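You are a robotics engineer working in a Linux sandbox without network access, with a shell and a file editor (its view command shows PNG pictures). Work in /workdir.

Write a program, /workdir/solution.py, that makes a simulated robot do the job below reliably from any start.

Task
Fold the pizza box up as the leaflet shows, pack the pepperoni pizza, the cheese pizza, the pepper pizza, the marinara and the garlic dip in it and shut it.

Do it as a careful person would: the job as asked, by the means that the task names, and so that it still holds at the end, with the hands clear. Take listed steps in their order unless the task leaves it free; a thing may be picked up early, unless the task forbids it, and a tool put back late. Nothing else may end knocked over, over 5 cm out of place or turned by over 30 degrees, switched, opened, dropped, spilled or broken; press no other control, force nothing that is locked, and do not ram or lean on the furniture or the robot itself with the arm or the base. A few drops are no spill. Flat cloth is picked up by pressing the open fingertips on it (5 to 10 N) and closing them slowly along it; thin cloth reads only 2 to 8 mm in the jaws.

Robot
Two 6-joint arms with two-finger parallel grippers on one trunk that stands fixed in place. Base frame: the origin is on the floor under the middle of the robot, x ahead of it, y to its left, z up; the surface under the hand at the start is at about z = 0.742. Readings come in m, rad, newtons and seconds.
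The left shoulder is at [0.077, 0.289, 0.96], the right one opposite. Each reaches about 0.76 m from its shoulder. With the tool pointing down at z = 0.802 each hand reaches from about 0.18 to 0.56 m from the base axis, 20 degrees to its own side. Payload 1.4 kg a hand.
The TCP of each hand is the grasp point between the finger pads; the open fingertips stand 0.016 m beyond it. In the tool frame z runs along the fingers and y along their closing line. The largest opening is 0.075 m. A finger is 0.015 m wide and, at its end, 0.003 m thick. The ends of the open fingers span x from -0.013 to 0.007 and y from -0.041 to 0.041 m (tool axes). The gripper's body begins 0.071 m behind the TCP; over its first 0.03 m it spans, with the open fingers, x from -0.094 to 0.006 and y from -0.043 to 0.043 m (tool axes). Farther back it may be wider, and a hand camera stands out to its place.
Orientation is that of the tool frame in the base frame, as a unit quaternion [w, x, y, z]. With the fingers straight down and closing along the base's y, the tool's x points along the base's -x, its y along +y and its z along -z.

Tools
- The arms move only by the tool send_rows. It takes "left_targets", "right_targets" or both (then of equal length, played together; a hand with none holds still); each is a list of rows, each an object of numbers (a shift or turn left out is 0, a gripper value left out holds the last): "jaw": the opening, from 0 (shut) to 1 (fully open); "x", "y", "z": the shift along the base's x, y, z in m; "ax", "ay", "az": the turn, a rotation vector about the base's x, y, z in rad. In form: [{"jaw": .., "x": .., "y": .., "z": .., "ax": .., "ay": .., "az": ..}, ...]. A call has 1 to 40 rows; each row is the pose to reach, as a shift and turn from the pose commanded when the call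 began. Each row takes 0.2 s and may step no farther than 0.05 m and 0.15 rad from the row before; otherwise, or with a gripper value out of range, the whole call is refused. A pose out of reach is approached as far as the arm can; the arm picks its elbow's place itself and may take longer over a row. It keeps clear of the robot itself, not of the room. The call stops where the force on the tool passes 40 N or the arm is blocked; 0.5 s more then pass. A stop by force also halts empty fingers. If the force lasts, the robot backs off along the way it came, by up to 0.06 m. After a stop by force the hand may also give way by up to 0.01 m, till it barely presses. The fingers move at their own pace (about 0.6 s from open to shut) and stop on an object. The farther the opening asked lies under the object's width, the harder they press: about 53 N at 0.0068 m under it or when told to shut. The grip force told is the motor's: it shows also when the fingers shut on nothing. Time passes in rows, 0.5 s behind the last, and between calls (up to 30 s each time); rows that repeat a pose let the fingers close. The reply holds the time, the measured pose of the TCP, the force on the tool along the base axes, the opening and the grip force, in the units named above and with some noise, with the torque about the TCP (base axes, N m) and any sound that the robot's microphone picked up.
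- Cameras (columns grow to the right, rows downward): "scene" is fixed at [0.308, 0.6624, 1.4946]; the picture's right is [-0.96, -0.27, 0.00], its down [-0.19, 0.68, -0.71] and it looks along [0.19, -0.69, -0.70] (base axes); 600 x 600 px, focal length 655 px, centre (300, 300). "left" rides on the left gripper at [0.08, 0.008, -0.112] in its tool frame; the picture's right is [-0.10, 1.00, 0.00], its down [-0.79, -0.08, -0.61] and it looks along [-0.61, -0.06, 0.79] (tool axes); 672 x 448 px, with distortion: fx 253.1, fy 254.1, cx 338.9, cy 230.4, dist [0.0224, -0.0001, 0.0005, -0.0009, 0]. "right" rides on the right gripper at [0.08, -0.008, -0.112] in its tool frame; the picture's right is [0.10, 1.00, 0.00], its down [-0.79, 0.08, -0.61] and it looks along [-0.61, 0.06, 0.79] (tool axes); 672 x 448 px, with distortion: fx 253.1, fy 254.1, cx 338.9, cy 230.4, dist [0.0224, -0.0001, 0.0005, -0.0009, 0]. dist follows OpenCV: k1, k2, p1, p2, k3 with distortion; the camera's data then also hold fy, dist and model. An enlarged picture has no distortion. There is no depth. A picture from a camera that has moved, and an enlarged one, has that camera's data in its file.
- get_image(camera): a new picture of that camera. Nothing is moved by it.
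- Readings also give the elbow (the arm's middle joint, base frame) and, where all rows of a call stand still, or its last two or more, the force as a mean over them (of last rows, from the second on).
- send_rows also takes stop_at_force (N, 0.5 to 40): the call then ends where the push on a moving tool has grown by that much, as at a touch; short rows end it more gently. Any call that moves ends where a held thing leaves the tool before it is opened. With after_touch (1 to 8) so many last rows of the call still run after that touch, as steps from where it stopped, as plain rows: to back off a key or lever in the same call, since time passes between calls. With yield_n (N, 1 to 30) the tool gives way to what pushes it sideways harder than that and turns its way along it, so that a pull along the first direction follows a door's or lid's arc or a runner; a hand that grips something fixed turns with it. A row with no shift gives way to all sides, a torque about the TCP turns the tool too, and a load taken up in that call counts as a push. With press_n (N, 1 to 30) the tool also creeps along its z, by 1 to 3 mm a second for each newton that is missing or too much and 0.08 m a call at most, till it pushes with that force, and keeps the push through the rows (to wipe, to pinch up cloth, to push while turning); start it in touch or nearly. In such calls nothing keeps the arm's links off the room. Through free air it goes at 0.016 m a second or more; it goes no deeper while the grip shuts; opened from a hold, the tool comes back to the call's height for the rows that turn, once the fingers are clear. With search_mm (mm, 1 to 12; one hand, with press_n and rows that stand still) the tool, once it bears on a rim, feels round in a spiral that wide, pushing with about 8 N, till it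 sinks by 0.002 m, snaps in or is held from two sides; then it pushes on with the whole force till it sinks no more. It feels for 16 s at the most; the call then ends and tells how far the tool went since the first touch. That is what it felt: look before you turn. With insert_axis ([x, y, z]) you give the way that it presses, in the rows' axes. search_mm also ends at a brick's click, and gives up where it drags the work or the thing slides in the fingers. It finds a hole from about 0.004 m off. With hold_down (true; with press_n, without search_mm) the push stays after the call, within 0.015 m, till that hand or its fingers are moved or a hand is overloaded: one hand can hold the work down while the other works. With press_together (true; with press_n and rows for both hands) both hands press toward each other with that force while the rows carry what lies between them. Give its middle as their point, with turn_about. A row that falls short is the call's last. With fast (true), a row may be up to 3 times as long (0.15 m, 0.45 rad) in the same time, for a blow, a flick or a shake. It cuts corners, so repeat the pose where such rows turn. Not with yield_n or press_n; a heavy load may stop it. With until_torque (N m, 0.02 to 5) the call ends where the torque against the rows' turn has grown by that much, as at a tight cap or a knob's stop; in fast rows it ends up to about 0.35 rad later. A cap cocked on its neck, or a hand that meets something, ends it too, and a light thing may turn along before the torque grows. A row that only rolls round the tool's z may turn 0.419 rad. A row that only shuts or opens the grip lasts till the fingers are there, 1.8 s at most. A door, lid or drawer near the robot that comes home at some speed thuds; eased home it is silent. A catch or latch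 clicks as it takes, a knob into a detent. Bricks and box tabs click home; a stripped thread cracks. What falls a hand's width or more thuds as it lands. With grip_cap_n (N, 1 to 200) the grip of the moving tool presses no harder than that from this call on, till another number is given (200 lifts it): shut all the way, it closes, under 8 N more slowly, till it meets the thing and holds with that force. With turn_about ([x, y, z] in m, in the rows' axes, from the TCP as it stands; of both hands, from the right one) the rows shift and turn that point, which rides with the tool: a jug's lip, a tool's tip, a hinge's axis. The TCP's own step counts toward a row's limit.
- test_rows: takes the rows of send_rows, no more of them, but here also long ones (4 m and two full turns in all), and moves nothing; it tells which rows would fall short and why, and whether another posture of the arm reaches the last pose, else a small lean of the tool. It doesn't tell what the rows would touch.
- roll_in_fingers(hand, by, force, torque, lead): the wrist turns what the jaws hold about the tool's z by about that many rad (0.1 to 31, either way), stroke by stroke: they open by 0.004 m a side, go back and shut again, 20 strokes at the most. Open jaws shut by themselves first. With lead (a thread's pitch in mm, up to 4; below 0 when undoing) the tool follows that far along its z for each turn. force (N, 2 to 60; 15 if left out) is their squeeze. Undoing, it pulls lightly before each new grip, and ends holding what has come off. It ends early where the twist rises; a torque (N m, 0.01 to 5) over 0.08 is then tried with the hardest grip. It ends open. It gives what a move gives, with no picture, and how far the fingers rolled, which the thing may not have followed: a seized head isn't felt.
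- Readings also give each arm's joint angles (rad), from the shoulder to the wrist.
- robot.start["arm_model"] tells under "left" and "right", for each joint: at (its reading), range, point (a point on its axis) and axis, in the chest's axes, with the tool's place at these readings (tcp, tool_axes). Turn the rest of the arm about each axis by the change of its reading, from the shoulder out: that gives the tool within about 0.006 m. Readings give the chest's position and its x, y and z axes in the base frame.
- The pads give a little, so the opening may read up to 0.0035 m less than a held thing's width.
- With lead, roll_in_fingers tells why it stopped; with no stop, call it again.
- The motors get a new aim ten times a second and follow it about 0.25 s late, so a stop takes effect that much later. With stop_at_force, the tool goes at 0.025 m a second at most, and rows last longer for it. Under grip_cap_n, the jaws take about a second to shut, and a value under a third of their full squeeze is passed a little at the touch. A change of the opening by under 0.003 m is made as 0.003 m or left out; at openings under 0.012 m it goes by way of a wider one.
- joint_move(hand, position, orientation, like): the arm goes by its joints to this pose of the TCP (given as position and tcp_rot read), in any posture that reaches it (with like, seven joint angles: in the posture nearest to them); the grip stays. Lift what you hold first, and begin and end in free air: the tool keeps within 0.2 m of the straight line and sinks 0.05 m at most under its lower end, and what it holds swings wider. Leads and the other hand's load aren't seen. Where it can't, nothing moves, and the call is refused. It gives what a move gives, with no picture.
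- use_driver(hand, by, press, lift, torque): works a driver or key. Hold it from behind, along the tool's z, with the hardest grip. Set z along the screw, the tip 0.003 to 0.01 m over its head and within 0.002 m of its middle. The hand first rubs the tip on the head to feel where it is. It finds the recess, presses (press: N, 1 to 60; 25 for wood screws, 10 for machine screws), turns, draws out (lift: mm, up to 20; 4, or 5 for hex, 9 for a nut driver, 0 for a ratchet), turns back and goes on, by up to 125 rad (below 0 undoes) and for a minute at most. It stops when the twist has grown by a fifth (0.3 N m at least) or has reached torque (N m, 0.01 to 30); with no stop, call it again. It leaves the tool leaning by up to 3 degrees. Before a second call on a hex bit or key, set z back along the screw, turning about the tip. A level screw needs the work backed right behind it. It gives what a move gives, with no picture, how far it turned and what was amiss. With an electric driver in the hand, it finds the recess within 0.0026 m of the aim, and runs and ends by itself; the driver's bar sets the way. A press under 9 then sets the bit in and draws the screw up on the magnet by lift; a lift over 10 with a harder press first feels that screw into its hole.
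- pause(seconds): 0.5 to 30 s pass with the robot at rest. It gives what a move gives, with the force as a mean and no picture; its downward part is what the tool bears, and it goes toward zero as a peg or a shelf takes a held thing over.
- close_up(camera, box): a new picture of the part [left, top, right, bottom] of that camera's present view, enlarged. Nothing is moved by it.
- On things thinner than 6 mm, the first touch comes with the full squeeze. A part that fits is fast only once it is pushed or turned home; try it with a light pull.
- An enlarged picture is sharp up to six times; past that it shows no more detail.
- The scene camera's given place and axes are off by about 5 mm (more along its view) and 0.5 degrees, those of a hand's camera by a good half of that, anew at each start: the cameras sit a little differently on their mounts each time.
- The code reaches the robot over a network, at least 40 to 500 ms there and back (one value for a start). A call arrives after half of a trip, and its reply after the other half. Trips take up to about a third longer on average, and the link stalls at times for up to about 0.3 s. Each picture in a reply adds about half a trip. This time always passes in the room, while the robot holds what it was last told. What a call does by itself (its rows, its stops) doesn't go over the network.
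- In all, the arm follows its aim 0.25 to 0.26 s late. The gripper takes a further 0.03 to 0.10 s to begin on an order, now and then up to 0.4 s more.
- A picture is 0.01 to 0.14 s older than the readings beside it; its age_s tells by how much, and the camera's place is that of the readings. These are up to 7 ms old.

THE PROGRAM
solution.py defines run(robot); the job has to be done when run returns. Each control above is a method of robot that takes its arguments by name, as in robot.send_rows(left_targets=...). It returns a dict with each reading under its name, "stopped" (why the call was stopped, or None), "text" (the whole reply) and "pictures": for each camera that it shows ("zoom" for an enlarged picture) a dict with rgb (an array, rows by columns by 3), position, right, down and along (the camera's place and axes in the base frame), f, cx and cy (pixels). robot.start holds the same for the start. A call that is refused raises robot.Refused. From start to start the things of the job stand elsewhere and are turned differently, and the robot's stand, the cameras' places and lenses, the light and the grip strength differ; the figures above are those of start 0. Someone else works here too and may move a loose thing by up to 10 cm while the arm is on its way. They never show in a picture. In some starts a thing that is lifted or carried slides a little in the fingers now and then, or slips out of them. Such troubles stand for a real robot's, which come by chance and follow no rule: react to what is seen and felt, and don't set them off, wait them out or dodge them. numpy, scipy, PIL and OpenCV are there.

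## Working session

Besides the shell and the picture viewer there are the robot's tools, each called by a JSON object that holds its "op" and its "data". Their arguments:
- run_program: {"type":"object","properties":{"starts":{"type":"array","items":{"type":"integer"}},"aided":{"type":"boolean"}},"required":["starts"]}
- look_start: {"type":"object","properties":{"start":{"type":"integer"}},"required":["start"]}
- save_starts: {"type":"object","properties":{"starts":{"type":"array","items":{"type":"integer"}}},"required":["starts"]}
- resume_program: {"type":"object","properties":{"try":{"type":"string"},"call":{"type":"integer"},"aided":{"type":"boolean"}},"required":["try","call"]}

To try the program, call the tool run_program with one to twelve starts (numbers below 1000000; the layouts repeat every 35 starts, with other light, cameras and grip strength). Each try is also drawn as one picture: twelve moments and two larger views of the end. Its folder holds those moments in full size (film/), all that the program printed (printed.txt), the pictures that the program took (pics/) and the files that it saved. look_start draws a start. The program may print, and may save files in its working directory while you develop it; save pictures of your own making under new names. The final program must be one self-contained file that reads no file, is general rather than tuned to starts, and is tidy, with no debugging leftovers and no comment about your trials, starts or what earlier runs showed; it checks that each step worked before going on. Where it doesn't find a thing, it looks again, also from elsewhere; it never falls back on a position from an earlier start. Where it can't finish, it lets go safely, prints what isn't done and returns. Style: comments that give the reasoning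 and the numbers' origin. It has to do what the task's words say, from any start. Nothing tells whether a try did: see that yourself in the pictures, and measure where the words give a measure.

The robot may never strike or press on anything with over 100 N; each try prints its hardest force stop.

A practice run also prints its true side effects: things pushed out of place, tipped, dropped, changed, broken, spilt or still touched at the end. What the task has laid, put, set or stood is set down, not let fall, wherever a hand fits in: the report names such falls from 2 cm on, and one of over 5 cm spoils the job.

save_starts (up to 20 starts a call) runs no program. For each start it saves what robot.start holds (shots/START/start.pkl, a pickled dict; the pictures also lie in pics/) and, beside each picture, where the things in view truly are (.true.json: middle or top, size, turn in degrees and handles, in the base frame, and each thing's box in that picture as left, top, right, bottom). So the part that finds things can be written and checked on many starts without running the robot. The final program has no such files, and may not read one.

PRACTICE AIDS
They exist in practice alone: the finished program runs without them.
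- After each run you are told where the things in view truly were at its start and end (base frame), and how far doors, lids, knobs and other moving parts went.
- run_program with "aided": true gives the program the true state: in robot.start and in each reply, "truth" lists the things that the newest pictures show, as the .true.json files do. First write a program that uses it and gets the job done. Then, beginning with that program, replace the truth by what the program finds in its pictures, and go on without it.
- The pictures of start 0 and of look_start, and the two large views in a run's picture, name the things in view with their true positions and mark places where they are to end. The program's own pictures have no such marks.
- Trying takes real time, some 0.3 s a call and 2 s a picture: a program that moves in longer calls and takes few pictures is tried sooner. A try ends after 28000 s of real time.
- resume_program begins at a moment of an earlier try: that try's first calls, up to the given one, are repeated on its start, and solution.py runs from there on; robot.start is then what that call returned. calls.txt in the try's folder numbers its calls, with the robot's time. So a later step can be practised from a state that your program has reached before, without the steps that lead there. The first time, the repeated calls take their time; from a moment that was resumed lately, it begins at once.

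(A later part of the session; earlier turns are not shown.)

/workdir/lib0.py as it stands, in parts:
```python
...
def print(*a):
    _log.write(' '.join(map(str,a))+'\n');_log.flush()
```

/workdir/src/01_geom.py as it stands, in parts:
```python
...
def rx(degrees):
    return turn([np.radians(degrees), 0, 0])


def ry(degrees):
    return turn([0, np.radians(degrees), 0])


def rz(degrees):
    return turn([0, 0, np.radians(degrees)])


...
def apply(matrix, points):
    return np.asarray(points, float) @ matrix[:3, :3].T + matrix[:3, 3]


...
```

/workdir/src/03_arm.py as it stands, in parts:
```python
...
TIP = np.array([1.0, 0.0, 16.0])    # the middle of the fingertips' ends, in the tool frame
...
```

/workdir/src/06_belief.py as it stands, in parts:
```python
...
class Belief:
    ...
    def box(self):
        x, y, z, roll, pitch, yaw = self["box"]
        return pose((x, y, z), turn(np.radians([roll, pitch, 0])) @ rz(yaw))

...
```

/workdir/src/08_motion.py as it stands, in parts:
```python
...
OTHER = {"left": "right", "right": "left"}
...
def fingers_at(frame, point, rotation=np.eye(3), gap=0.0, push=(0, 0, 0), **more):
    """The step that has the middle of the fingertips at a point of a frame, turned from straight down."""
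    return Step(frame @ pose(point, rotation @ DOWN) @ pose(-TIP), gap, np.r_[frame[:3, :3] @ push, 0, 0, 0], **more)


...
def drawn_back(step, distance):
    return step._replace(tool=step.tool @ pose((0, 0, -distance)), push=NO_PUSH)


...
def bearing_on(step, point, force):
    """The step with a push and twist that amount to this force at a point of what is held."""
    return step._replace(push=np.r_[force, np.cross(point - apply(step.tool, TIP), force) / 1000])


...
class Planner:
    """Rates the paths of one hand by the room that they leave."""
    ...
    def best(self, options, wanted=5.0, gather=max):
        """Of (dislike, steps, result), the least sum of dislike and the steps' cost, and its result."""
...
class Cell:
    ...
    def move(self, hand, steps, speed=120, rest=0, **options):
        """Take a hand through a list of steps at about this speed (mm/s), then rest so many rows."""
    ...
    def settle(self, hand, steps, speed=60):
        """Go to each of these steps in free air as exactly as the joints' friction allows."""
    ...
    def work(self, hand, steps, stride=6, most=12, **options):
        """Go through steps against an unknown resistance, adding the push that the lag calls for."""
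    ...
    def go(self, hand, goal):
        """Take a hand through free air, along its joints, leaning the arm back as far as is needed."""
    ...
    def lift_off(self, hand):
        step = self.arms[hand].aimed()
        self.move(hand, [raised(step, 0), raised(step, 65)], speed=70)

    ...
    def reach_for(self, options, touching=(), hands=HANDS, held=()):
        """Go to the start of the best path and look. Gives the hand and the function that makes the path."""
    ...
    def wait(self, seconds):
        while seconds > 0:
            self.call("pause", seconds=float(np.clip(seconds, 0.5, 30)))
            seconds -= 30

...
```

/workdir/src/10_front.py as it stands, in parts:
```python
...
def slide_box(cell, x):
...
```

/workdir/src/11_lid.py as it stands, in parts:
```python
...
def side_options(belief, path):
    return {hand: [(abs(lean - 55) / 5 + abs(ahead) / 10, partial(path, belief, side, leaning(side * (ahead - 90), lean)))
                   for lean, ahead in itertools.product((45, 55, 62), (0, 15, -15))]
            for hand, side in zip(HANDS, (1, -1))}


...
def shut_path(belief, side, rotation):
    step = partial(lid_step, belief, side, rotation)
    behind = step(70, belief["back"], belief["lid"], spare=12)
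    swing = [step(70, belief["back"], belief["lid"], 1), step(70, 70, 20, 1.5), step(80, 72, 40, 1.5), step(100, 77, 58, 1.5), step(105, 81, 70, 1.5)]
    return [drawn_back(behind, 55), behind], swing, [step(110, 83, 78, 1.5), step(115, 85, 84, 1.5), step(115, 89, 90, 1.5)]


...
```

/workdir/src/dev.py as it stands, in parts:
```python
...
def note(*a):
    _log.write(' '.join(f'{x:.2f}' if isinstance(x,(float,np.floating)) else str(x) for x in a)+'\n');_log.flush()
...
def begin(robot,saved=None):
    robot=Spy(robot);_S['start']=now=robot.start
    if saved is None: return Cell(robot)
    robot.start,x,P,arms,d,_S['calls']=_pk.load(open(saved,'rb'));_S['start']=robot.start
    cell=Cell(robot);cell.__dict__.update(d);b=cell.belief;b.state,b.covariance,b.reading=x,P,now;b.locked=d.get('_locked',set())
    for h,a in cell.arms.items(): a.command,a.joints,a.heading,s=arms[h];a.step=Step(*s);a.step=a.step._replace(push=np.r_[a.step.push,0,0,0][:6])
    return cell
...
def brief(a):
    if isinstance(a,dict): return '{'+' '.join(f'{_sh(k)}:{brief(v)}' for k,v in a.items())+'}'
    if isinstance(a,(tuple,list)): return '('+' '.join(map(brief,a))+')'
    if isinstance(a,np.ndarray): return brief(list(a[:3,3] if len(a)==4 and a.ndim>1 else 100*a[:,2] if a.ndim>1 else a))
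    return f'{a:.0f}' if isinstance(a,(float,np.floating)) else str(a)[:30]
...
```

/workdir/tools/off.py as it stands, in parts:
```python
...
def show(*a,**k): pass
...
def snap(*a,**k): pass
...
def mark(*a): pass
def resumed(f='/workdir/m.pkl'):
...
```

```bash
cd /workdir && cat src/09_fold.py src/10_front.py src/11_lid.py
```

```text
# ---------------------------------------------------------------------------------------------
# Folding. A crease takes about 0.15 N m. Pushed with a fingertip, that bends the soft arm by
# centimetres; turned in a pinch, by a degree. So flaps are pinched wherever the wrist allows.
# ---------------------------------------------------------------------------------------------

def survey(cell):
    """Find the blank, and by it the errors of both arms and all cameras."""
    belief = cell.belief
    find_box(belief, cell.scene)
    for hand in HANDS:
        belief.see_fingertips(View(hand, cell.robot.start["pictures"][hand]))
    for hand, s in zip(HANDS, (1, -1)):
        cell.lane = belief.box
        cell.inspect(hand)
        for point, heading in (((-40, s * 80, 0), s * 30), ((90, s * 70, 0), -s * 30), ((60, -s * 70, 0), -s * 60)):
            view = cell.view_of(hand, apply(belief.box, point), 200, heading)
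            belief.see_fingertips(view)
            belief.see_box(view)
    cell.lane = belief.box


def prise_path(belief, name, tilt, along, lean, flip, dip):
    """One fingertip pins the blank, the other pad catches a flap's edge, and the hand tips over.

    The outer tip first dips to the table, which is a card's thickness or 2.3 degrees lower. Card slips at
    0.4 of its load, so the arm pushes inward to share the squeeze between the pinning tip and the table.
    """
    frame, width = belief.box @ crease_frame(name, along), width_of(name)
    gap, spare, force = OPEN - 1, 5, 28
    pin = np.array([0, spare + width - gap, CARD / 2 + 5.5 * sin(abs(lean))])

    def step(angle, span, down=0, inward=0):
        step = fingers_at(frame, pin + rx(angle) @ (0, span / 2, 0), rx(angle) @ ry(lean) @ rz(flip), span)
        return bearing_on(step, apply(frame, pin + (0, 12 * (angle < 0), 0)), frame[:3, :3] @ (0, -inward, -down))

    def gripping(angle, inward):
        span = -pin[1] * cos(angle) + np.sqrt(width ** 2 - (pin[1] * sin(angle)) ** 2)
        return step(angle, span, force, inward)._replace(gap=span - 18)

    over, free = step(-dip, gap), step(tilt, gap)
    lift = [gripping(share * tilt, 6.5 - 2 * share) for share in (0, 0.5, 1)]
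    return [raised(over, 25), raised(over, 8)], [over, step(-dip, gap, force)], [gripping(-dip, 8.5)], lift, [free, raised(free, 25)]


def prise(cell, name, places, dip=3.9):
    """Bend a flap that lies flat far enough for a finger to get at its edge."""
    belief = cell.belief
    options = [(abs(along) / 30 + abs(lean), partial(prise_path, belief, name, 27, along, lean, flip, dip))
               for along, lean, flip in itertools.product(places, (0, -12, 12), (0, 180))]
    hand, make = cell.reach_for(options, touching=(name, PANELS[name][0]))
    near, down, catch, lift, leave = make()
    cell.settle(hand, near[1:])
    cell.move(hand, down, speed=50)
    cell.move(hand, catch, rest=2, grip_cap_n=19);show(cell,hand,'caught')
    cell.move(hand, lift, speed=70)
    cell.wait(20)
    show(cell,hand,'lifted')
    cell.move(hand, leave, speed=80)
    belief.box_may_slide(6)
    belief.assume(name, 25, 10)
    cell.inspect(hand)


Grip = namedtuple("Grip", "along radius slant flip depth skew")


def pinch_step(belief, name, grip, folds, skew=0.0, spare=0.0):
    """The hand on a panel, with the creases at these angles.

    The fingers cross the panel's edge at (along, radius) of its crease's frame and reach that
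    depth over it, slanted in its plane from square to the crease. With a skew the panel stands
    across the jaws: its edge on the outer pad, and the inner fingertip on its face.
    """
    frame = (belief.panels(folds)[name] @ crease_frame(name, grip.along)
             @ pose((0, grip.radius, -CARD / 2), rx(skew - 90) @ ry(grip.slant)))
    gap = grip.depth * cos(grip.slant) * np.tan(np.radians(skew)) + CARD / cos(skew)
    return fingers_at(frame, (0, -gap / 2, -grip.depth), rz(grip.flip), min(gap + spare, OPEN),
                      squeeze=not spare, folds=folds)


def spaced(first, last, spacing=15):
    return np.linspace(first, last, 2 + int(abs(last - first) / spacing))


def fold_path(belief, name, grip, farthest, others, weight_at=None):
    first, final = belief[name], 0.6 * farthest

    def step(angle, skew=0.0):
        step = pinch_step(belief, name, grip, {**others, name: angle}, skew)
        return step if weight_at is None else bearing_on(step, apply(belief.box, weight_at), (0, 0, -4))

    around = pinch_step(belief, name, grip, {}, grip.skew, 18)
    shut = pinch_step(belief, name, grip, {}, grip.skew)
    upright = [step(first + grip.skew - skew, skew) for skew in spaced(grip.skew, 0)[1:]]
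    over = [step(angle) for angle in spaced(first + grip.skew, farthest)[1:]]
    back = [step(angle) for angle in spaced(farthest, final)[1:]]
    free = pinch_step(belief, name, grip, {**others, name: final}, spare=30)
    return ([drawn_back(around, grip.depth + 20), around], [shut] + upright, over,
            back + [raised(back[-1], 0), free, drawn_back(free, grip.depth + 20)])


def fold(cell, name, options, enough, grip_force=25, held=()):
    """Pinch a flap and bend it beyond its place. If it went far enough, hold it while the crease sets."""
    belief = cell.belief
    hand, make = cell.reach_for(options, touching=[name], held=held)
    near, upright, over, leave = make()
    cell.settle(hand, near)
    cell.move(hand, upright[:1], rest=2, grip_cap_n=25)
    cell.move(hand, upright[1:], speed=50, rest=2)
    cell.check_pinch(hand)
    cell.move(hand, over, speed=90, grip_cap_n=grip_force)
    show(cell,hand,'over')
    if over[-1].folds[name] >= enough:
        cell.wait(30)
    cell.move(hand, leave, speed=90)
    belief.box_may_slide(6)
    for crease, angle in leave[-1].folds.items():
        belief.assume(crease, angle, 10 if carries(name, crease) else 3)
    cell.inspect(hand)


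def fold_flap(cell, name, farthest, places, others):
    belief = cell.belief
    for dip in (3.3 if name=='lip' else 4.1,2.7,4.6):
        if belief[name] < 18: prise(cell, name, places, dip)
    overfold(cell, name, farthest, places, others)


def overfold(cell, name, farthest, places, others):
    belief = cell.belief
    depth = np.clip(width_of(name) * sin(belief[name]) - 2, 10, 20)
    options = [(abs(along) / 30 + abs(slant) / 8 + abs(lean) / 8,
                partial(fold_path, belief, name, Grip(along, width_of(name), slant, flip, depth, max(0, 90 - lean - belief[name])), farthest, others))
               for along, slant, flip, lean in itertools.product(places, (0, -15, 15, -28, 28), (0, 180), (0, 8, -8))]
    fold(cell, name, options, 0, grip_force=40)


def fold_ear(cell, name):
    belief = cell.belief
    wall = PANELS[name][0]
    up = np.sign(crease_frame(name)[1, 0] * crease_frame(name)[1, 3])    # the way along the crease to the top edge
    for _ in range(3):
        if belief[name] > 68:
            return
        options = [(abs(slant) / 8 + less / 3,
                    partial(fold_path, belief, name, Grip(up * 22, 40, up * 90 + slant, flip, 23, 0), 138 - less,
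                            {wall: 88}, crease_frame(wall)[:3, 3]))
                   for slant, flip, less in itertools.product((0, -15, 15), (0, 180), (0, 10, 25, 45, 60))
                   if 0.64 * (138 - less) - 13 > belief[name] + 5 or less == 0]
        fold(cell, name, options, 125, grip_force=45, held=ANYWHERE)


def carry_path(belief, wall, grip, stages):
    """Hold the box by a wall and take it through these poses and crease angles."""
    around = pinch_step(belief, wall, grip, {}, spare=20)
    held = [pinch_step(belief, wall, grip, stage) for stage in [{}, *stages]]
    free = pinch_step(belief, wall, grip, stages[-1], spare=20)
    return [drawn_back(around, grip.depth + 20), around], held, [free, drawn_back(free, grip.depth + 20)]


def place_in_lane(cell, x):
    """The box's pose on its first line, with its middle this far ahead of the robot."""
    place = cell.lane @ pose(((x - cell.lane[0, 3]) / cell.lane[0, 0], 0, 0))
    place[2, 3] = cell.belief["box"][2]
    return place


def slide_path(belief, wall, grip, goal):
    return carry_path(belief, wall, grip, [{"box": between(belief.box, goal, share)} for share in (0.5, 1)])


def slide_box(cell, x):
    belief, goal = cell.belief, place_in_lane(cell, x)
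    options = [(abs(along - 40) / 30 + abs(slant) / 15, partial(slide_path, belief, wall, Grip(s * along, WALL, slant, flip, 25, 0), goal))
               for (wall, s), along, slant, flip in itertools.product(zip(HANDS, (1, -1)), (0, -35, 35), (0, -15, 15, -30, 30), (0, 180))]
    hand, make = cell.reach_for(options, touching=HANDS)
    near, held, leave = make()
    cell.move(hand, near, speed=60)
    cell.move(hand, held[:1], rest=2, grip_cap_n=50)
    cell.move(hand, held[1:], speed=80)
    cell.work(hand, held[-1:], most=4)
    cell.move(hand, leave, speed=80)
    belief.state[belief.part["box"][[0, 1, 5]]] = *goal[:2, 3], np.degrees(rotvec(goal[:3, :3])[2])
    belief.box_may_slide(6)
    cell.inspect(hand)


def tipped(box, crease, angle):
    """The box's pose when it is tipped over one of the base's creases."""
    frame = crease_frame(crease)
    return box @ about(frame[:3, 3], -np.radians(angle) * frame[:3, 0])


def tip_path(belief, wall, grip, crease, farthest):
    first, final = belief[crease], 0.5 * farthest
    stages = [{"box": tipped(belief.box, crease, angle), crease: max(angle, first)} for angle in spaced(0, farthest)[1:]]
    stages += [{"box": tipped(belief.box, crease, angle), crease: max(angle, final)} for angle in spaced(farthest, 0)[1:]]
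    return carry_path(belief, wall, grip, stages)


def tip_box(cell, crease, farthest, hold=0):
    """Tip the box by a side wall, so that the table bends the panels beyond a crease."""
    belief = cell.belief
    options = [(abs(along) / 30 + abs(slant) / 15 + less,
                partial(tip_path, belief, wall, Grip(along, WALL, slant, flip, 28, 0), crease, farthest - less))
               for wall, along, slant, flip, less in itertools.product(HANDS, (0, -35, 35), (0, -15, 15, -30, 30, -48, 48), (0, 180), (0, 10, 20))]
    hand, make = cell.reach_for(options, touching=HANDS)
    near, held, leave = make()
    cell.move(hand, near, speed=60)
    cell.move(hand, held[:1], rest=2, grip_cap_n=50)
    n=len(held)//2+1
    cell.move(hand, held[1:n], speed=80);show(cell,hand,'tipped');snap(cell,r=250)
    cell.wait(hold)
    cell.move(hand, held[n:] + leave, speed=80)
    belief.box_may_slide(8)
    belief.assume(crease, leave[-1].folds[crease], 10)
    cell.inspect(hand)


def hook_inner_wall(cell):
    belief = cell.belief
    skew = 90 - belief["front"] - belief["top"] - belief["inner"]
    options = [(abs(along) / 15 + abs(slant) / 10 + less / 4,
                partial(fold_path, belief, "inner", Grip(along, width_of("inner"), slant, flip, 17 / cos(slant), skew), 95 - less, {"front": belief["front"]}))
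               for along, slant, flip, less in itertools.product((0, -15, 15), (0, -15, 15, -28, 28), (0, 180), (0, 10, 20))]
    fold(cell, "inner", options, 180)


Poise = namedtuple("Poise", "along lean slant flip")


def push_step(belief, name, poise, folds, width, overlap, gap, force):
    """The outer finger, or both when shut, behind a panel and reaching so far in from its edge."""
    panel = belief.panels(folds)[name] @ crease_frame(name, poise.along)
    rotation = (belief.box @ crease_frame(name))[:3, :3] @ rx(poise.lean)
    _, radial, inward = panel[:3, :3].T
    _, outward, up = rotation.T
    # A panel that overhangs the fingertip bears on the finger with its edge.
    point = apply(panel, (0, width, -CARD / 2)) - overlap * (up if up @ inward > 0 else radial)
    frame = pose(point + outward * (-gap / 2 if gap else 3), rotation)
    step = fingers_at(frame, (0, 0, 0), ry(poise.slant) @ rz(poise.flip), gap, folds=folds)
    sunk = belief["box"][2] - CARD / 2 - apply(step.tool, hand_points(gap))[:, 2].min()
    # Part of the push goes toward the crease, so that a slip takes the finger away from the edge.
    return raised(step, max(sunk, 0))._replace(push=np.r_[force * (inward - 0.5 * radial), 0, 0, 0])


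def drawn_out(belief, name, step, distance):
    """The step moved level, away from a crease of the flat blank."""
    return step._replace(tool=pose(distance * (belief.box @ crease_frame(name))[:3, 1]) @ step.tool, push=NO_PUSH)


def double_path(belief, name, poise, farthest, others):
    final = {**others, name: farthest}
    stages = [{crease: belief[crease] + share * (angle - belief[crease]) for crease, angle in final.items()}
              for share in np.linspace(0, 1, 7)]
    over = [push_step(belief, name, poise, folds, width_of(name), 16, 0, 3) for folds in stages]
    behind = drawn_out(belief, name, over[0], 12)
    press = bearing_on(over[-1], apply(over[-1].tool, TIP), (0, 0, -6))
    return [raised(behind, 35), behind], over, [press], [raised(step, 6) for step in over[:2:-1]] + [raised(over[3], 45)]


def double_over(cell, name, poises, others):
    """Push a standing flap right over onto its neighbour, so that it rests beyond the square."""
    belief = cell.belief
    options = [(abs(poise.along) / 15 + abs(poise.slant) / 10 + abs(poise.lean + 10) / 10,
                partial(double_path, belief, name, poise, 162, others)) for poise in poises]
    hand, make = cell.reach_for(options, [name, PANELS[name][0], *others], held=ANYWHERE)
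    near, over, press, leave = make()
    cell.move(hand, near, speed=60)
    cell.work(hand, over, stride=9)
    cell.move(hand, press, rest=2);show(cell,hand,'doubled')
    cell.wait(30);show(cell,hand,'held')
    cell.move(hand, leave, speed=80)
    belief.box_may_slide(4)
    belief.assume(name, 95, 10)
    for crease in others:
        belief.assume(crease, 4, 4)
    cell.inspect(hand)


def roll_path(belief, poise):
    ridge = width_of("front") + width_of("top")

    def lifting(angle, lean, gap=OPEN - 1):
        return push_step(belief, "front", poise._replace(lean=lean), {"front": angle}, ridge, 14, gap, 4)

    def pressing(angles, lean, force, **more):
        """The finger on the lid's side presses the inner wall down; the other one backs the front wall."""
        folds = dict(zip(("front", "top", "inner"), angles))
        panels = panel_poses({**belief.angles, **folds})
        point = apply(panels["inner"], (-132.5 - 35, poise.along, -CARD / 2))
        corners = apply(panels["top"], [(-125.8, poise.along, -CARD / 2), (-132.5, poise.along, -CARD / 2)])
        across = ry(lean)[:, 0]
        gap = ((point - corners) @ across).max()
        return fingers_at(belief.box, point - across * gap / 2, ry(lean) @ rx(-poise.slant) @ rz(90 + poise.flip), gap,
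                          (0, 0, -force), folds=folds, **more)

    rise = [lifting(angle, poise.lean) for angle in spaced(belief["front"], 86)]
    behind = drawn_out(belief, "front", rise[0], 10)
    over = [lifting(87, -26), lifting(87, -26, 42)]
    down = [pressing((85, 10, 106), -8, 4), pressing((87, 10, 120), 0, 4), pressing((89, 20, 126), 0, 4)]
    shut = pressing((90, 57, 123), 0, 0, squeeze=True)
    return ([drawn_back(behind, 65), behind], rise + over + down,
            [bearing_on(raised(shut, 6), apply(shut.tool, TIP), (0, 0, -12))])


def ridge_path(belief, y, slant, lean):
    step = fingers_at(belief.box, (-70.5, y, WALL + 4), rx(slant) @ ry(lean))
    return ([raised(step, 25), raised(step, 4)],
            [bearing_on(step, apply(step.tool, TIP), belief.box[:3, :3] @ (0.15, 0, -1) * force) for force in (8, 24, 33)])


def lock_front(cell, holder, shut):
    """Press the rolled wall down with the other hand till its tabs click, and tell whether they did."""
    belief, hand, s = cell.belief, OTHER[holder], 1 if holder == "right" else -1
    paths = [(abs(y - 55) / 15 + slant / 10 + lean / 5, partial(ridge_path, belief, s * y, -s * slant, -lean))
             for y, slant, lean in itertools.product((55, 70), (0, 10, 20, 30, 40), (0, 8))]
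    cost, make = Planner(cell, hand, ("top", "inner", "front")).best((dislike, make()[0], make) for dislike, make in paths)
    if cost > cell.TOO_TIGHT:
        raise Trouble("no arm can press the front wall down")
    note('ridge',cost,make.args[1:])
    cell.lift_off(hand)
    cell.arrive(hand, make()[0][0], belief["box"][:2], True)
    near, (touch, firm, hard) = make()
    cell.move(hand, near + [touch], speed=40, rest=2)
    clicks, loose = cell.clicks, raised(shut, 0)._replace(squeeze=False)
    # Squeezing brings the tabs over their slots but also jams them, so the jaws are set to just
    # over three cards' thickness. Should the tabs miss, the jaws work them to and fro.
    for gap, press in ((9.5, firm), (9.5, hard), (4, hard), (10, hard), (4, hard), (16, hard)):
        if cell.clicks < clicks + 2:
            cell.move(holder, [loose._replace(gap=gap)], rest=3)
            cell.move(hand, [press], speed=40, rest=12);show(cell,hand,f'press {gap}')
    cell.move(hand, near[::-1], speed=60)
    return cell.clicks > clicks


def roll_front(cell):
    belief = cell.belief
    options = [(abs(y) / 15 + abs(slant - 38) / 4 + (lean + 24) / 4, partial(roll_path, belief, Poise(y, lean, slant, flip)))
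               for y, lean, slant, flip in itertools.product((0, -8, 8), (-24, -16, -8), (30, 38, 45), (0, 180))]
    hand, make = cell.reach_for(options, ("inner", "top", "front"), ["left"], held=ON_BASE)
    near, roll, [shut] = make()
    cell.move(hand, near, speed=60)
    cell.work(hand, roll, stride=10, most=18, grip_cap_n=45)
    cell.move(hand, [shut], speed=40, rest=10);show(cell,hand,'shut')
    if not 5 < belief.gap(hand) < 16:
        raise Trouble("the front wall hasn't rolled over")
    for name, angle in {**shut.folds, "left front ear": 90, "right front ear": 90, "left": 89, "right": 89}.items():
        belief.assume(name, angle, 1)
    locked = lock_front(cell, hand, shut)
    free = raised(shut, 0)._replace(gap=25 if locked else OPEN - 1, squeeze=False)
    cell.move(hand, [free, drawn_back(free, 65)], speed=60)
    for name, angle in zip(("front", "top", "inner"), (89.5, 82, 97) if locked else (52, 31, 89)):
        belief.assume(name, angle, 0.5 if locked else 5)
    if locked:
        belief.locked = {"front", "top", "inner", "left", "right", "left front ear", "right front ear"}
    cell.inspect(hand)


def lid_step(belief, side, rotation, radius, back, lid, force=0.0, spare=0.0):
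    """Shut fingers that reach in from one side and touch the lid's outer face, so far from its crease."""
    folds = {"back": back, "lid": lid}
    panel = belief.panels(folds)["lid"]
    frame = pose(apply(panel, (HALF_X + WALL + radius, side * 60, 0)), belief.box[:3, :3])
    step = fingers_at(frame, (0, 0, 0), rotation, folds=folds)
    points = apply(inverse(panel) @ step.tool, hand_points(0))
    depth = points[side * points[:, 1] < HALF_Y, 2].max() + CARD / 2 + spare
    return step._replace(tool=pose(-depth * panel[:3, 2]) @ step.tool, push=np.r_[force * panel[:3, 2], 0, 0, 0])


def side_options(belief, path):
    return {hand: [(abs(lean - 55) / 5 + abs(ahead) / 10, partial(path, belief, side, leaning(side * (ahead - 90), lean)))
                   for lean, ahead in itertools.product((45, 55, 62), (0, 15, -15))]
            for hand, side in zip(HANDS, (1, -1))}


def raise_path(belief, side, rotation):
    """The finger comes down to the lid's crease as soon as there is room, so that the back wall's crease takes the bend."""
    def step(back, **more):
        return lid_step(belief, side, rotation, np.clip(62 / sin(max(back, 5)) - WALL, 0, 125), back, belief["lid"], **more)

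    under, free = step(belief["back"], spare=12), step(50, spare=12)
    up = [step(back, force=2) for back in spaced(belief["back"], 90)]
    return [drawn_back(under, 55), under], up, [step(75), step(60), free, drawn_back(free, 55)]


def raise_lid(cell):
    belief = cell.belief
    hand, make = cell.reach_for(side_options(belief, raise_path), ("back", "lid", "left flap", "right flap"), held=ON_BASE)
    near, up, leave = make()
    cell.move(hand, near, speed=60)
    cell.work(hand, up, stride=12, most=8)
    cell.wait(30);snap(cell,r=250)
    cell.move(hand, leave, speed=70)
    belief.box_may_slide(4)
    belief.assume("back", 54, 10)
    belief.loosen("lid", 3)
    cell.inspect(hand)


def shut_path(belief, side, rotation):
    step = partial(lid_step, belief, side, rotation)
    behind = step(70, belief["back"], belief["lid"], spare=12)
    swing = [step(70, belief["back"], belief["lid"], 1), step(70, 70, 20, 1.5), step(80, 72, 40, 1.5), step(100, 77, 58, 1.5), step(105, 81, 70, 1.5)]
    return [drawn_back(behind, 55), behind], swing, [step(110, 83, 78, 1.5), step(115, 85, 84, 1.5), step(115, 89, 90, 1.5)]


def shut_lid(cell):
    belief = cell.belief
    hand, make = cell.reach_for(side_options(belief, shut_path), ("lid", "lip", "left flap", "right flap"), held=ON_RIDGE)
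    near, swing, down = make()
    cell.move(hand, near, speed=60)
    cell.work(hand, swing, stride=25, most=4)
    snap(cell)
    for s in down:
        cell.work(hand, [s], stride=10, most=4);snap(cell)
    for f in (8,15,25):
        cell.move(hand,[bearing_on(down[-1],apply(down[-1].tool,TIP),(0,0,-f))],rest=4);show(cell,hand,f'press {f}')
    snap(cell);mark(cell,'pressed')
    cell.lift_off(hand);snap(cell);cell.wait(30);snap(cell)
```

```bash
cd /workdir && cat src/dev.py tools/off.py; cat mk dry last; cat tools/load.py
```

```text
# ======================= development only =======================
import pickle as _pk, os as _os, time as _time
np.set_printoptions(precision=1,suppress=True,linewidth=220)
_log=open('log.txt','w'); _S={'n':0,'calls':0,'truth':{},'cell':None}
def note(*a):
    _log.write(' '.join(f'{x:.2f}' if isinstance(x,(float,np.floating)) else str(x) for x in a)+'\n');_log.flush()
_N={'left side':'left','right side':'right','front wall':'front','wall top':'top','inner wall':'inner','back wall':'back','left lid wing':'left flap','right lid wing':'right flap','front flap':'lip','lid flap':'lip'}
def _sh(n): return {'left':'L','right':'R'}.get(n,''.join(w[0] for w in n.split()) if ' ' in n else n)
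class Spy:
    def __init__(s,r): s._r=r; s.start=r.start; s.Refused=r.Refused; s._t(r.start)
    def _t(s,r):
        _S['truth']={_N.get(n:=x['name'].replace('pizza box ',''),n):x for x in r.get('truth',[])}
    def __getattr__(s,n):
        def f(**k):
            r=getattr(s._r,n)(**k);_S['calls']+=1;s._t(r)
            for l in r['text'].split('\n'):
                if any(w in l for w in('sound','click','heard','thud','left the','slip','reach','stopped')): note('  TEXT',l)
            return r
        return f
def truth(full=False):
    T=_S['truth'];b=T.get('pizza box')
    now={_sh(k):(f"{v['now']:.0f}" if abs(v['now'])>2.5 else '0') for k,v in sorted(T.items()) if 'now' in v}
    if b: now['box']='(%.0f %.0f %.0f y%.0f t%.0f)'%(*np.array(b['centre'])*1000,b['yaw']+90,b['tilt'])
    old=_S.setdefault('told',{});out=' '.join(f'{k}={v}' for k,v in now.items() if old.get(k,'0')!=v or(full and v!='0'));old.update(now)
    return 'T '+out if out else ''
def est(b): return f"E {b['box'][[0,1,2,5]]} "+' '.join(f'{_sh(k)}={b[k]:.0f}'+'?'*(k in b.vague()) for k in sorted(CREASES) if abs(b[k])>2.5)
def show(cell,h,t='',finger=0):
    b=cell.belief;a=cell.arms[h];want=apply(inverse(b.box)@a.step.tool,TIP+(0,finger*a.step.gap/2,0));r=b.reading
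    note(f"#{_S['calls']} {t} {h[0]} tip",cell.tip(h,finger),'err',cell.tip(h,finger)-want,'rot',np.degrees(rotvec(b.tool(h)[:3,:3]@a.step.tool[:3,:3].T))@b.box[:3,:3],'F',np.array(r[h+'_ft_force']),f"gap {b.gap(h):.1f}/{r[h+'_finger_force']:.0f}",truth())
def tell_fit(self,view):
    _S['q'].append(f'{self.share:.2f}'+','.join(map(_sh,self.doubted[:3])))
    im=view.rgb[...,::-1].copy();l=self.outline(view,np.arange(len(EDGE_POINT)),self.robot_solids(view.camera))
    for p,s in zip(l.pixels,self.support(view,l)): cv2.circle(im,(int(p[0]*8),int(p[1]*8)),7,(255,0,0) if s>.5 else (0,0,255),-1,cv2.LINE_AA,3)
    cv2.imwrite(f"fit_{_S['calls']:03}_{view.camera}.jpg",im)
_see=Belief.see_box
def _see_box(self,view,*a):
    n=f"{_S['calls']:03}_{view.camera}";_S['q']=[]
    pre=(self.state.copy(),self.covariance.copy(),{k:v for k,v in self.reading.items() if k!='pictures'})
    _pk.dump((pre,{k:v for k,v in view.__dict__.items() if k!='tree'},_S['truth'],{k:v for k,v in _S['start'].items() if k!='pictures'}),open(f'look_{n}.pkl','wb'))
    ok=_see(self,view,*a)
    e,t=errs(self) if ok else "LOST",truth()
    if e or t or len(_S['q'])>1 or self.share<.85: note(f"  look {n} q={'/'.join(_S['q'])}",e,t)
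    return ok
Belief.see_box=_see_box
def snap(cell,p=(0,0,20),r=130,cam='scene'):
    v=cell.close_up(apply(cell.belief.box,p),r) if cam=='scene' else cell.picture(cam)
    cv2.imwrite(f"snap_{_S['calls']:03}.jpg",v.rgb[...,::-1]);note('  snap',_S['calls'],truth())
def mark(cell,name):
    cell.belief.reading=cell.robot.pause(seconds=.5)
    d={k:v for k,v in cell.__dict__.items() if k not in('robot','belief','arms','scene')};d['_locked']=cell.belief.locked
    _pk.dump((_S['start'],cell.belief.state,cell.belief.covariance,{h:(a.command,a.joints,a.heading,tuple(a.step)) for h,a in cell.arms.items()},d,_S['calls']),open(f'mark_{name}.pkl','wb'))
    note('MARK',name,'call',_S['calls'],'t',cell.belief.reading['time'])
def begin(robot,saved=None):
    robot=Spy(robot);_S['start']=now=robot.start
    if saved is None: return Cell(robot)
    robot.start,x,P,arms,d,_S['calls']=_pk.load(open(saved,'rb'));_S['start']=robot.start
    cell=Cell(robot);cell.__dict__.update(d);b=cell.belief;b.state,b.covariance,b.reading=x,P,now;b.locked=d.get('_locked',set())
    for h,a in cell.arms.items(): a.command,a.joints,a.heading,s=arms[h];a.step=Step(*s);a.step=a.step._replace(push=np.r_[a.step.push,0,0,0][:6])
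    return cell
def zoomtip(cell,h,box=(270,140,410,233)):
    im=cell.robot.close_up(camera=h,box=list(box))['pictures']['zoom']['rgb'];cv2.imwrite(f"snap_{_S['calls']:03}.jpg",np.asarray(im)[...,::-1])
def brief(a):
    if isinstance(a,dict): return '{'+' '.join(f'{_sh(k)}:{brief(v)}' for k,v in a.items())+'}'
    if isinstance(a,(tuple,list)): return '('+' '.join(map(brief,a))+')'
    if isinstance(a,np.ndarray): return brief(list(a[:3,3] if len(a)==4 and a.ndim>1 else 100*a[:,2] if a.ndim>1 else a))
    return f'{a:.0f}' if isinstance(a,(float,np.floating)) else str(a)[:30]
def guarded(f):
    def run(robot):
        try: f(robot)
        except Exception:
            import traceback;note(traceback.format_exc()[-700:])
    return run
def errs(b):
    T=_S['truth'];out=[f"{_sh(k)}={b[k]:.0f}{'?'*(k in b.vague())}"+(f"({T[k]['now']:.0f})" if k in T else '') for k in CREASES if k in b.vague() or k in T and abs(b[k]-T[k]['now'])>3.5]
    if 'pizza box' in T:
        t=T['pizza box'];d=b['box'][[0,1,2,5]]-[*np.array(t['centre'])*1000,t['yaw']+90]
        if np.abs(d-_S.get('d',0)).max()>2.5: out.append(f'dbox={d}');_S['d']=d
    elif not T: return est(b)
    return 'E '+' '.join(out) if out else ''
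_call=Cell.call;_lags=[]
def _call2(self,control,**k):
    r=_call(self,control,**k)
    for h,a in self.arms.items():
        if h+'_targets' in k or control=='pause': _lags.append((h,_S['calls'],r['time'],a.chain.solve(a.command),a.joints,self.belief.joints(h),a.heading,a.step.push.any() or a.step.squeeze,control))
    _pk.dump(_lags,open('lags.pkl','wb'));return r
Cell.call=_call2
exec(open('/workdir/tools/load.py').read())
import json,copy
def show(*a,**k): pass
_d=open('/workdir/src/dev.py').read();exec(_d[_d.index('def brief'):_d.index('def guarded')]);_sh=str
def snap(*a,**k): pass
class Fake:
    """Ideal kinematics, no physics."""
    class Refused(Exception): pass
    def __init__(s,n):
        s.start=pickle.load(open(f'/workdir/shots/{n}/start.pkl','rb'));s.r={k:v for k,v in s.start.items() if k!='pictures'};s.r['stopped']=None;s.r['text']='';s.t=0
    def send_rows(s,**k):
        s.r=dict(s.r)
        for h in HANDS:
            rows=k.get(h+'_targets')
            if rows:
                s.t+=.2*len(rows)+.5
                P=read_pose(s.r,h);w=rows[-1]
                s.r[h+'_position']=list(P[:3,3]/1000+[w['x'],w['y'],w['z']])
                x,y,z,q=Rotation.from_matrix(turn([w['ax'],w['ay'],w['az']])@P[:3,:3]).as_quat();s.r[h+'_tcp_rot']=[q,x,y,z]
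                s.r[h+'_finger_gap']=max(w['jaw']*.075,.0025 if k.get('grip_cap_n') else .008)
        return s.r
    def pause(s,seconds): s.t+=seconds;return s.r
def true_things(n):
    T={}
    for c in('scene','left','right'):
        for x in json.load(open(f'/workdir/shots/{n}/pics/000_{c}.true.json'))['things']: T[x['name']]=x
    return T
def fake(n,x=None,**angles):
    cell=Cell(Fake(n));b=cell.belief;t=true_things(n)['pizza box']
    b.state[b.part['box']]=[*np.array(t['centre'])*1000,0,0,t['yaw']+90]
    cell.lane=b.box
    if x is not None: b.state[b.part['box'][:3]]=apply(b.box,((x-b['box'][0])/b.box[0,0],0,0))
    for k,v in angles.items(): b.state[b.part[k.replace('_',' ')]]=v
    cell.look=lambda *a:1.0
    return cell
from scipy.spatial import HalfspaceIntersection
from scipy.optimize import linprog
_V={}
def verts(pl):
    k=pl.tobytes()
    if k not in _V:
        r=linprog([0,0,0,-1],A_ub=np.c_[pl[:,:3],np.ones(len(pl))],b_ub=-pl[:,3],bounds=[(None,None)]*4)
        _V[k]=HalfspaceIntersection(pl,r.x[:3]).intersections
    return _V[k]
def draw(cell,steps={},folds={},zoom=0.55,centre=(380,-50,850),views=('top','side'),size=400):
    """steps: hand -> Step"""
    b=cell.belief;S=[]
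    for h,col in(('left',(60,160,60)),('right',(200,90,60))):
        st=steps.get(h) or cell.arms[h].aimed();folds={**folds,**st.folds}
        S+=[(f,p,col) for f,p in hand_solids(st.tool,st.gap)+link_solids(*b.chains[h].forward(b.joints_for(h,st.tool))[1:])]
    S+=[(b.box@f,p,(200,200,200)) for f,p in zip(panel_poses({**b.angles,**folds}).values(),PANEL_SOLIDS)]
    S+=[(np.eye(4),block((0,-400,745),(145,400,865)),(90,90,90))]
    out=[]
    for v in views:
        R={'top':np.array([[1,0,0],[0,-1,0],[0,0,1.]]),'side':np.array([[1,0,0],[0,0,-1],[0,-1,0.]])@b.box[:3,:3].T,'front':np.array([[0,-1,0],[0,0,-1],[-1,0,0.]])@b.box[:3,:3].T}[v]
        im=np.full((size,size,3),255,np.uint8)
        P=[((apply(f,verts(p))-centre)@R.T*zoom+size/2,c) for f,p,c in S]
        for q,c in sorted(P,key=lambda e:e[0][:,2].mean()):
            h=cv2.convexHull(np.int32(q[:,:2]*4));o=im.copy();cv2.fillConvexPoly(o,h,c,cv2.LINE_AA,2);im=cv2.addWeighted(o,.5,im,.5,0);cv2.polylines(im,[h],True,(0,0,0),1,cv2.LINE_AA,2)
        out.append(im)
    return np.vstack(out)
def mark(*a): pass
def resumed(f='/workdir/m.pkl'):
    start,x,P,arms,d,_=pickle.load(open(f,'rb'))
    r=Fake(0);r.start=start;r.r={k:v for k,v in start.items() if k!='pictures'};r.r['stopped']=None
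    cell=Cell(r);cell.__dict__.update(d);b=cell.belief;b.state,b.covariance=x,P
    for h,a in cell.arms.items():
        a.command,a.joints,a.heading,s=arms[h];a.step=Step(*s);a.step=a.step._replace(push=np.r_[a.step.push,0,0,0][:6])
        r.r[h+'_position']=list(a.command[:3,3]/1000);x_,y,z,q=Rotation.from_matrix(a.command[:3,:3]).as_quat();r.r[h+'_tcp_rot']=[q,x_,y,z]
    b.reading=r.r;cell.look=lambda *a:1.0
    return cell
def why(P,steps):
    out=[]
    for s in steps:
        j=P.belief.joints_for(P.hand,s.tool);pts=apply(s.tool,hand_points(s.gap));_,_,e,w,m,_=P.chain.forward(j)[1];L=np.r_[np.linspace(e,w,6),[m]]
        tp,ed=P.card(s.folds);lim=np.degrees(np.minimum(j-P.chain.limits[:,0],P.chain.limits[:,1]-j));lim[2]=(np.degrees(j[2])-14)/3
        out.append((lim.min(),lim.argmin()+1,min(P.TRUNK(pts),P.TRUNK(L)-45),min(P.other(pts)-15,P.other(L)-60),min(tp(pts),distance_to(hand_solids(s.tool,s.gap))(ed)),P.clutter(pts)))
    o=np.array(out);k=o.argmin(0)
    return f'room {o[k[0],0]:.0f}(J{o[k[0],1]:.0f}@{k[0]}) '+' '.join(f'{n} {o[k[i],i]:.0f}@{k[i]}' for i,n in((2,'trunk'),(3,'other'),(4,'card'),(5,'clutter')))+f' /{len(steps)}'
_choose=Cell.choose
def _choose2(self,options,touching=(),hands=HANDS,held=False):
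    pass
    r=c,h,m,hold=_choose(self,options,touching,hands,held)
    if m:
        if VERB: print('  >',why(Planner(self,h,touching,[self.belief.joints_for(OTHER[h],self.parking(OTHER[h]).tool)]),[s for p in m() for s in p]),f'cost {c:.0f}')
        self.chosen=h,m
    elif VERB:
        for h in hands:
            P=Planner(self,h,touching,[self.belief.joints_for(OTHER[h],self.parking(OTHER[h]).tool)])
            O=options[h] if h in options else options
            R=sorted(((-min(P.chain.room(self.belief.joints_for(h,s.tool)) for p in m() for s in p),i) for i,(d,m) in enumerate(O)))
            for _,i in R[:3]: m=O[i][1];print('  no:',h,brief(m.args[1:]),why(P,[s for p in m() for s in p]))
    return r
Cell.choose=_choose2;VERB=True
def film(cell,hand,steps,k=5,**kw):
    cv2.imwrite('/workdir/v/m.png',np.hstack([draw(cell,{hand:steps[i]},**kw) for i in np.linspace(0,len(steps)-1,k).round().astype(int)]))
Arm.lag=lambda s:np.zeros(3)

Belief.see_box=lambda s,v,*a:(s.covariance.__imul__(0.01),True)[1]
Belief.see_fingertips=lambda s,v:True
Cell.picture=lambda s,c:None
Cell.check_pinch=lambda s,h:None
Cell.settle=lambda s,h,steps,speed=60:s.move(h,steps,speed)
Arm.amend=lambda s,k:None
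#!/bin/bash
# mk exp.py : builds a development solution.py
cd /workdir; cat src/[0-9]*.py src/dev.py ${1:-exp.py} > solution.py; python3 -c "import ast;ast.parse(open('solution.py').read())"
#!/bin/bash
# dry : runs exp.py offline from m.pkl
cd /workdir; python3 -c "
exec(open('tools/off.py').read())
guarded=lambda f:f
begin=lambda r,f=None:resumed(f)
exec(open('exp.py').read());run(None)" 2>&1 | grep -v '^    [a-z~^]\|^  File\|^      '
#!/bin/bash
# last [cols scale glob...] : prints the newest run's log and makes v/m.png
cd /workdir; d=$(ls -dt runs/* | head -1); echo $d; grep -v "^out of reach" $d/log.txt | cut -c1-200 | head -${N:-70}; grep -c "^out of reach" $d/log.txt; cat $d/printed.txt; rm -f v/m.png
if [ -n "$1" ]; then c=$1; s=$2; shift 2; python3 tools/mont.py v/m.png $c $s $(for g in "$@"; do ls $d/$g; done); fi
import glob,pickle,os,sys,time
exec(''.join(open(f).read() for f in sorted(glob.glob('/workdir/src/[0-9]*.py'))))
np.set_printoptions(precision=1,suppress=True,linewidth=200)
note=print
def recs(d):
    f=open(d+'/rec.pkl','rb');R=[]
    while True:
        try: R.append(pickle.load(f))
        except EOFError: return R
def newest(): return max(glob.glob('/workdir/runs/*'),key=os.path.getmtime)
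```

```bash
cd /workdir && python3 - <<'E'
s=open('src/11_lid.py').read()
s=s[:s.index('def shut_path')]
s+='''def shut_path(belief, side, rotation):
    step = partial(lid_step, belief, side, rotation)
    behind = step(50, belief["back"], belief["lid"], spare=12)
    upright = [step(50, belief["back"], belief["lid"], 1), step(50, 70, belief["lid"], 2), step(70, 88, belief["lid"], 2), step(122, 88, 32, 1.5)]
    return ([drawn_back(behind, 55), behind], upright, [step(116, 88, 50, 1.5), step(110, 87, 68, 1.5), step(105, 86, 84, 2)],
            [step(105, 90, 90, 2)])


def shoehorn_path(belief, y, slant, flip):
    """Pinch the front wall, then lean back so that the inner finger makes a ramp into the box."""
    def step(lean, depth, gap, **more):
        rotation = rx(slant) @ ry(-lean)
        return fingers_at(belief.box, (-68.4, y, 51.5) + rotation @ (-gap / 2, 0, -depth), rotation @ rz(90 + flip), gap, **more)

    around = step(0, 20, 10)._replace(gap=30)
    ramp = step(30, 10, 20, folds={"back": 88, "lid": 32})
    return ([drawn_back(around, 45), around], [step(0, 20, 10, squeeze=True, push=(0, 0, -4))],
            [step(0, 20, 10, folds=ramp.folds)._replace(gap=14), ramp], [drawn_back(ramp, 45)])


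def shut_lid(cell):
    belief = cell.belief
    options = [(abs(y) / 15 + abs(slant) / 8, partial(shoehorn_path, belief, y, slant, flip))
               for y, slant, flip in itertools.product((0, -20, 20), (0, -15, 15), (0, 180))]
    holder, make = cell.reach_for(options, ("front", "top", "inner", "left front ear", "right front ear"), ["right"])
    near, pinch, ramp, out = make()
    cell.settle(holder, near)
    cell.move(holder, pinch, rest=3, grip_cap_n=30);show(cell,holder,'pinched')
    hand = OTHER[holder]
    planner = Planner(cell, hand, ("lid", "lip", "left flap", "right flap"))
    cost, make = planner.best((dislike, sum(make(), []), make) for dislike, make in side_options(belief, shut_path)[hand])
    note('pusher',cost,brief(make.args[1:]))
    near, upright, lower, down = make()
    cell.go(hand, near[0])
    cell.move(hand, near, speed=60)
    cell.work(hand, upright, stride=20, most=4);snap(cell,cam=holder);mark(cell,'upright')
    cell.move(holder, ramp, speed=50);show(cell,holder,'ramp');snap(cell,cam=holder)
    for s in lower:
        cell.work(hand, [s], stride=12, most=5);snap(cell,cam=holder)
    mark(cell,'tucked')
    cell.move(holder, out, speed=50);snap(cell,cam=holder)
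    cell.work(hand, down, stride=10, most=8);snap(cell,cam=holder)
    for f in (8,15,25):
        cell.move(hand,[bearing_on(down[-1],apply(down[-1].tool,TIP),(0,0,-f))],rest=4);show(cell,hand,f'press {f}')
    snap(cell,cam=holder);mark(cell,'pressed')
    cell.lift_off(hand);snap(cell,cam=holder);cell.wait(30);snap(cell,cam=holder)
'''
open('src/11_lid.py','w').write(s)
s=open('tools/off.py').read()
s=s.replace("b.state,b.covariance=x,P\n","b.state,b.covariance=x,P;b.locked=d.get('_locked',set())\n")
open('tools/off.py','w').write(s)
E
cp runs/064_start10/mark_raised.pkl m.pkl
cat > exp.py <<'E'
@guarded
def run(robot):
    cell=begin(robot,'/workdir/m.pkl');b=cell.belief
    slide_box(cell,390);mark(cell,'slid')
    shut_lid(cell)
E
./dry; ./mk; python3 -c "
exec(open('tools/off.py').read())
c=resumed();print(np.degrees(c.belief.chains['left'].limits))"
```

```text
  > room 12(J3@4) trunk 45@6 other 151@6 card 7@1 clutter 41@1 /7 cost 1
chose left 1.2 slide_path (left (35 50 -15 0 25 0) (390 -157 737)) None
  > room 35(J3@0) trunk 22@4 other 281@5 card 10@3 clutter 70@4 /6 cost 0
chose right 0.0 shoehorn_path (0 0 0) None
pusher 16037.792095045135 (1 (-23 85 47))
[[-148.  173.]
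 [ -88.  118.]
 [   2.  175.]
 [ -88.   88.]
 [   2.  178.]
 [-118.  118.]]
```

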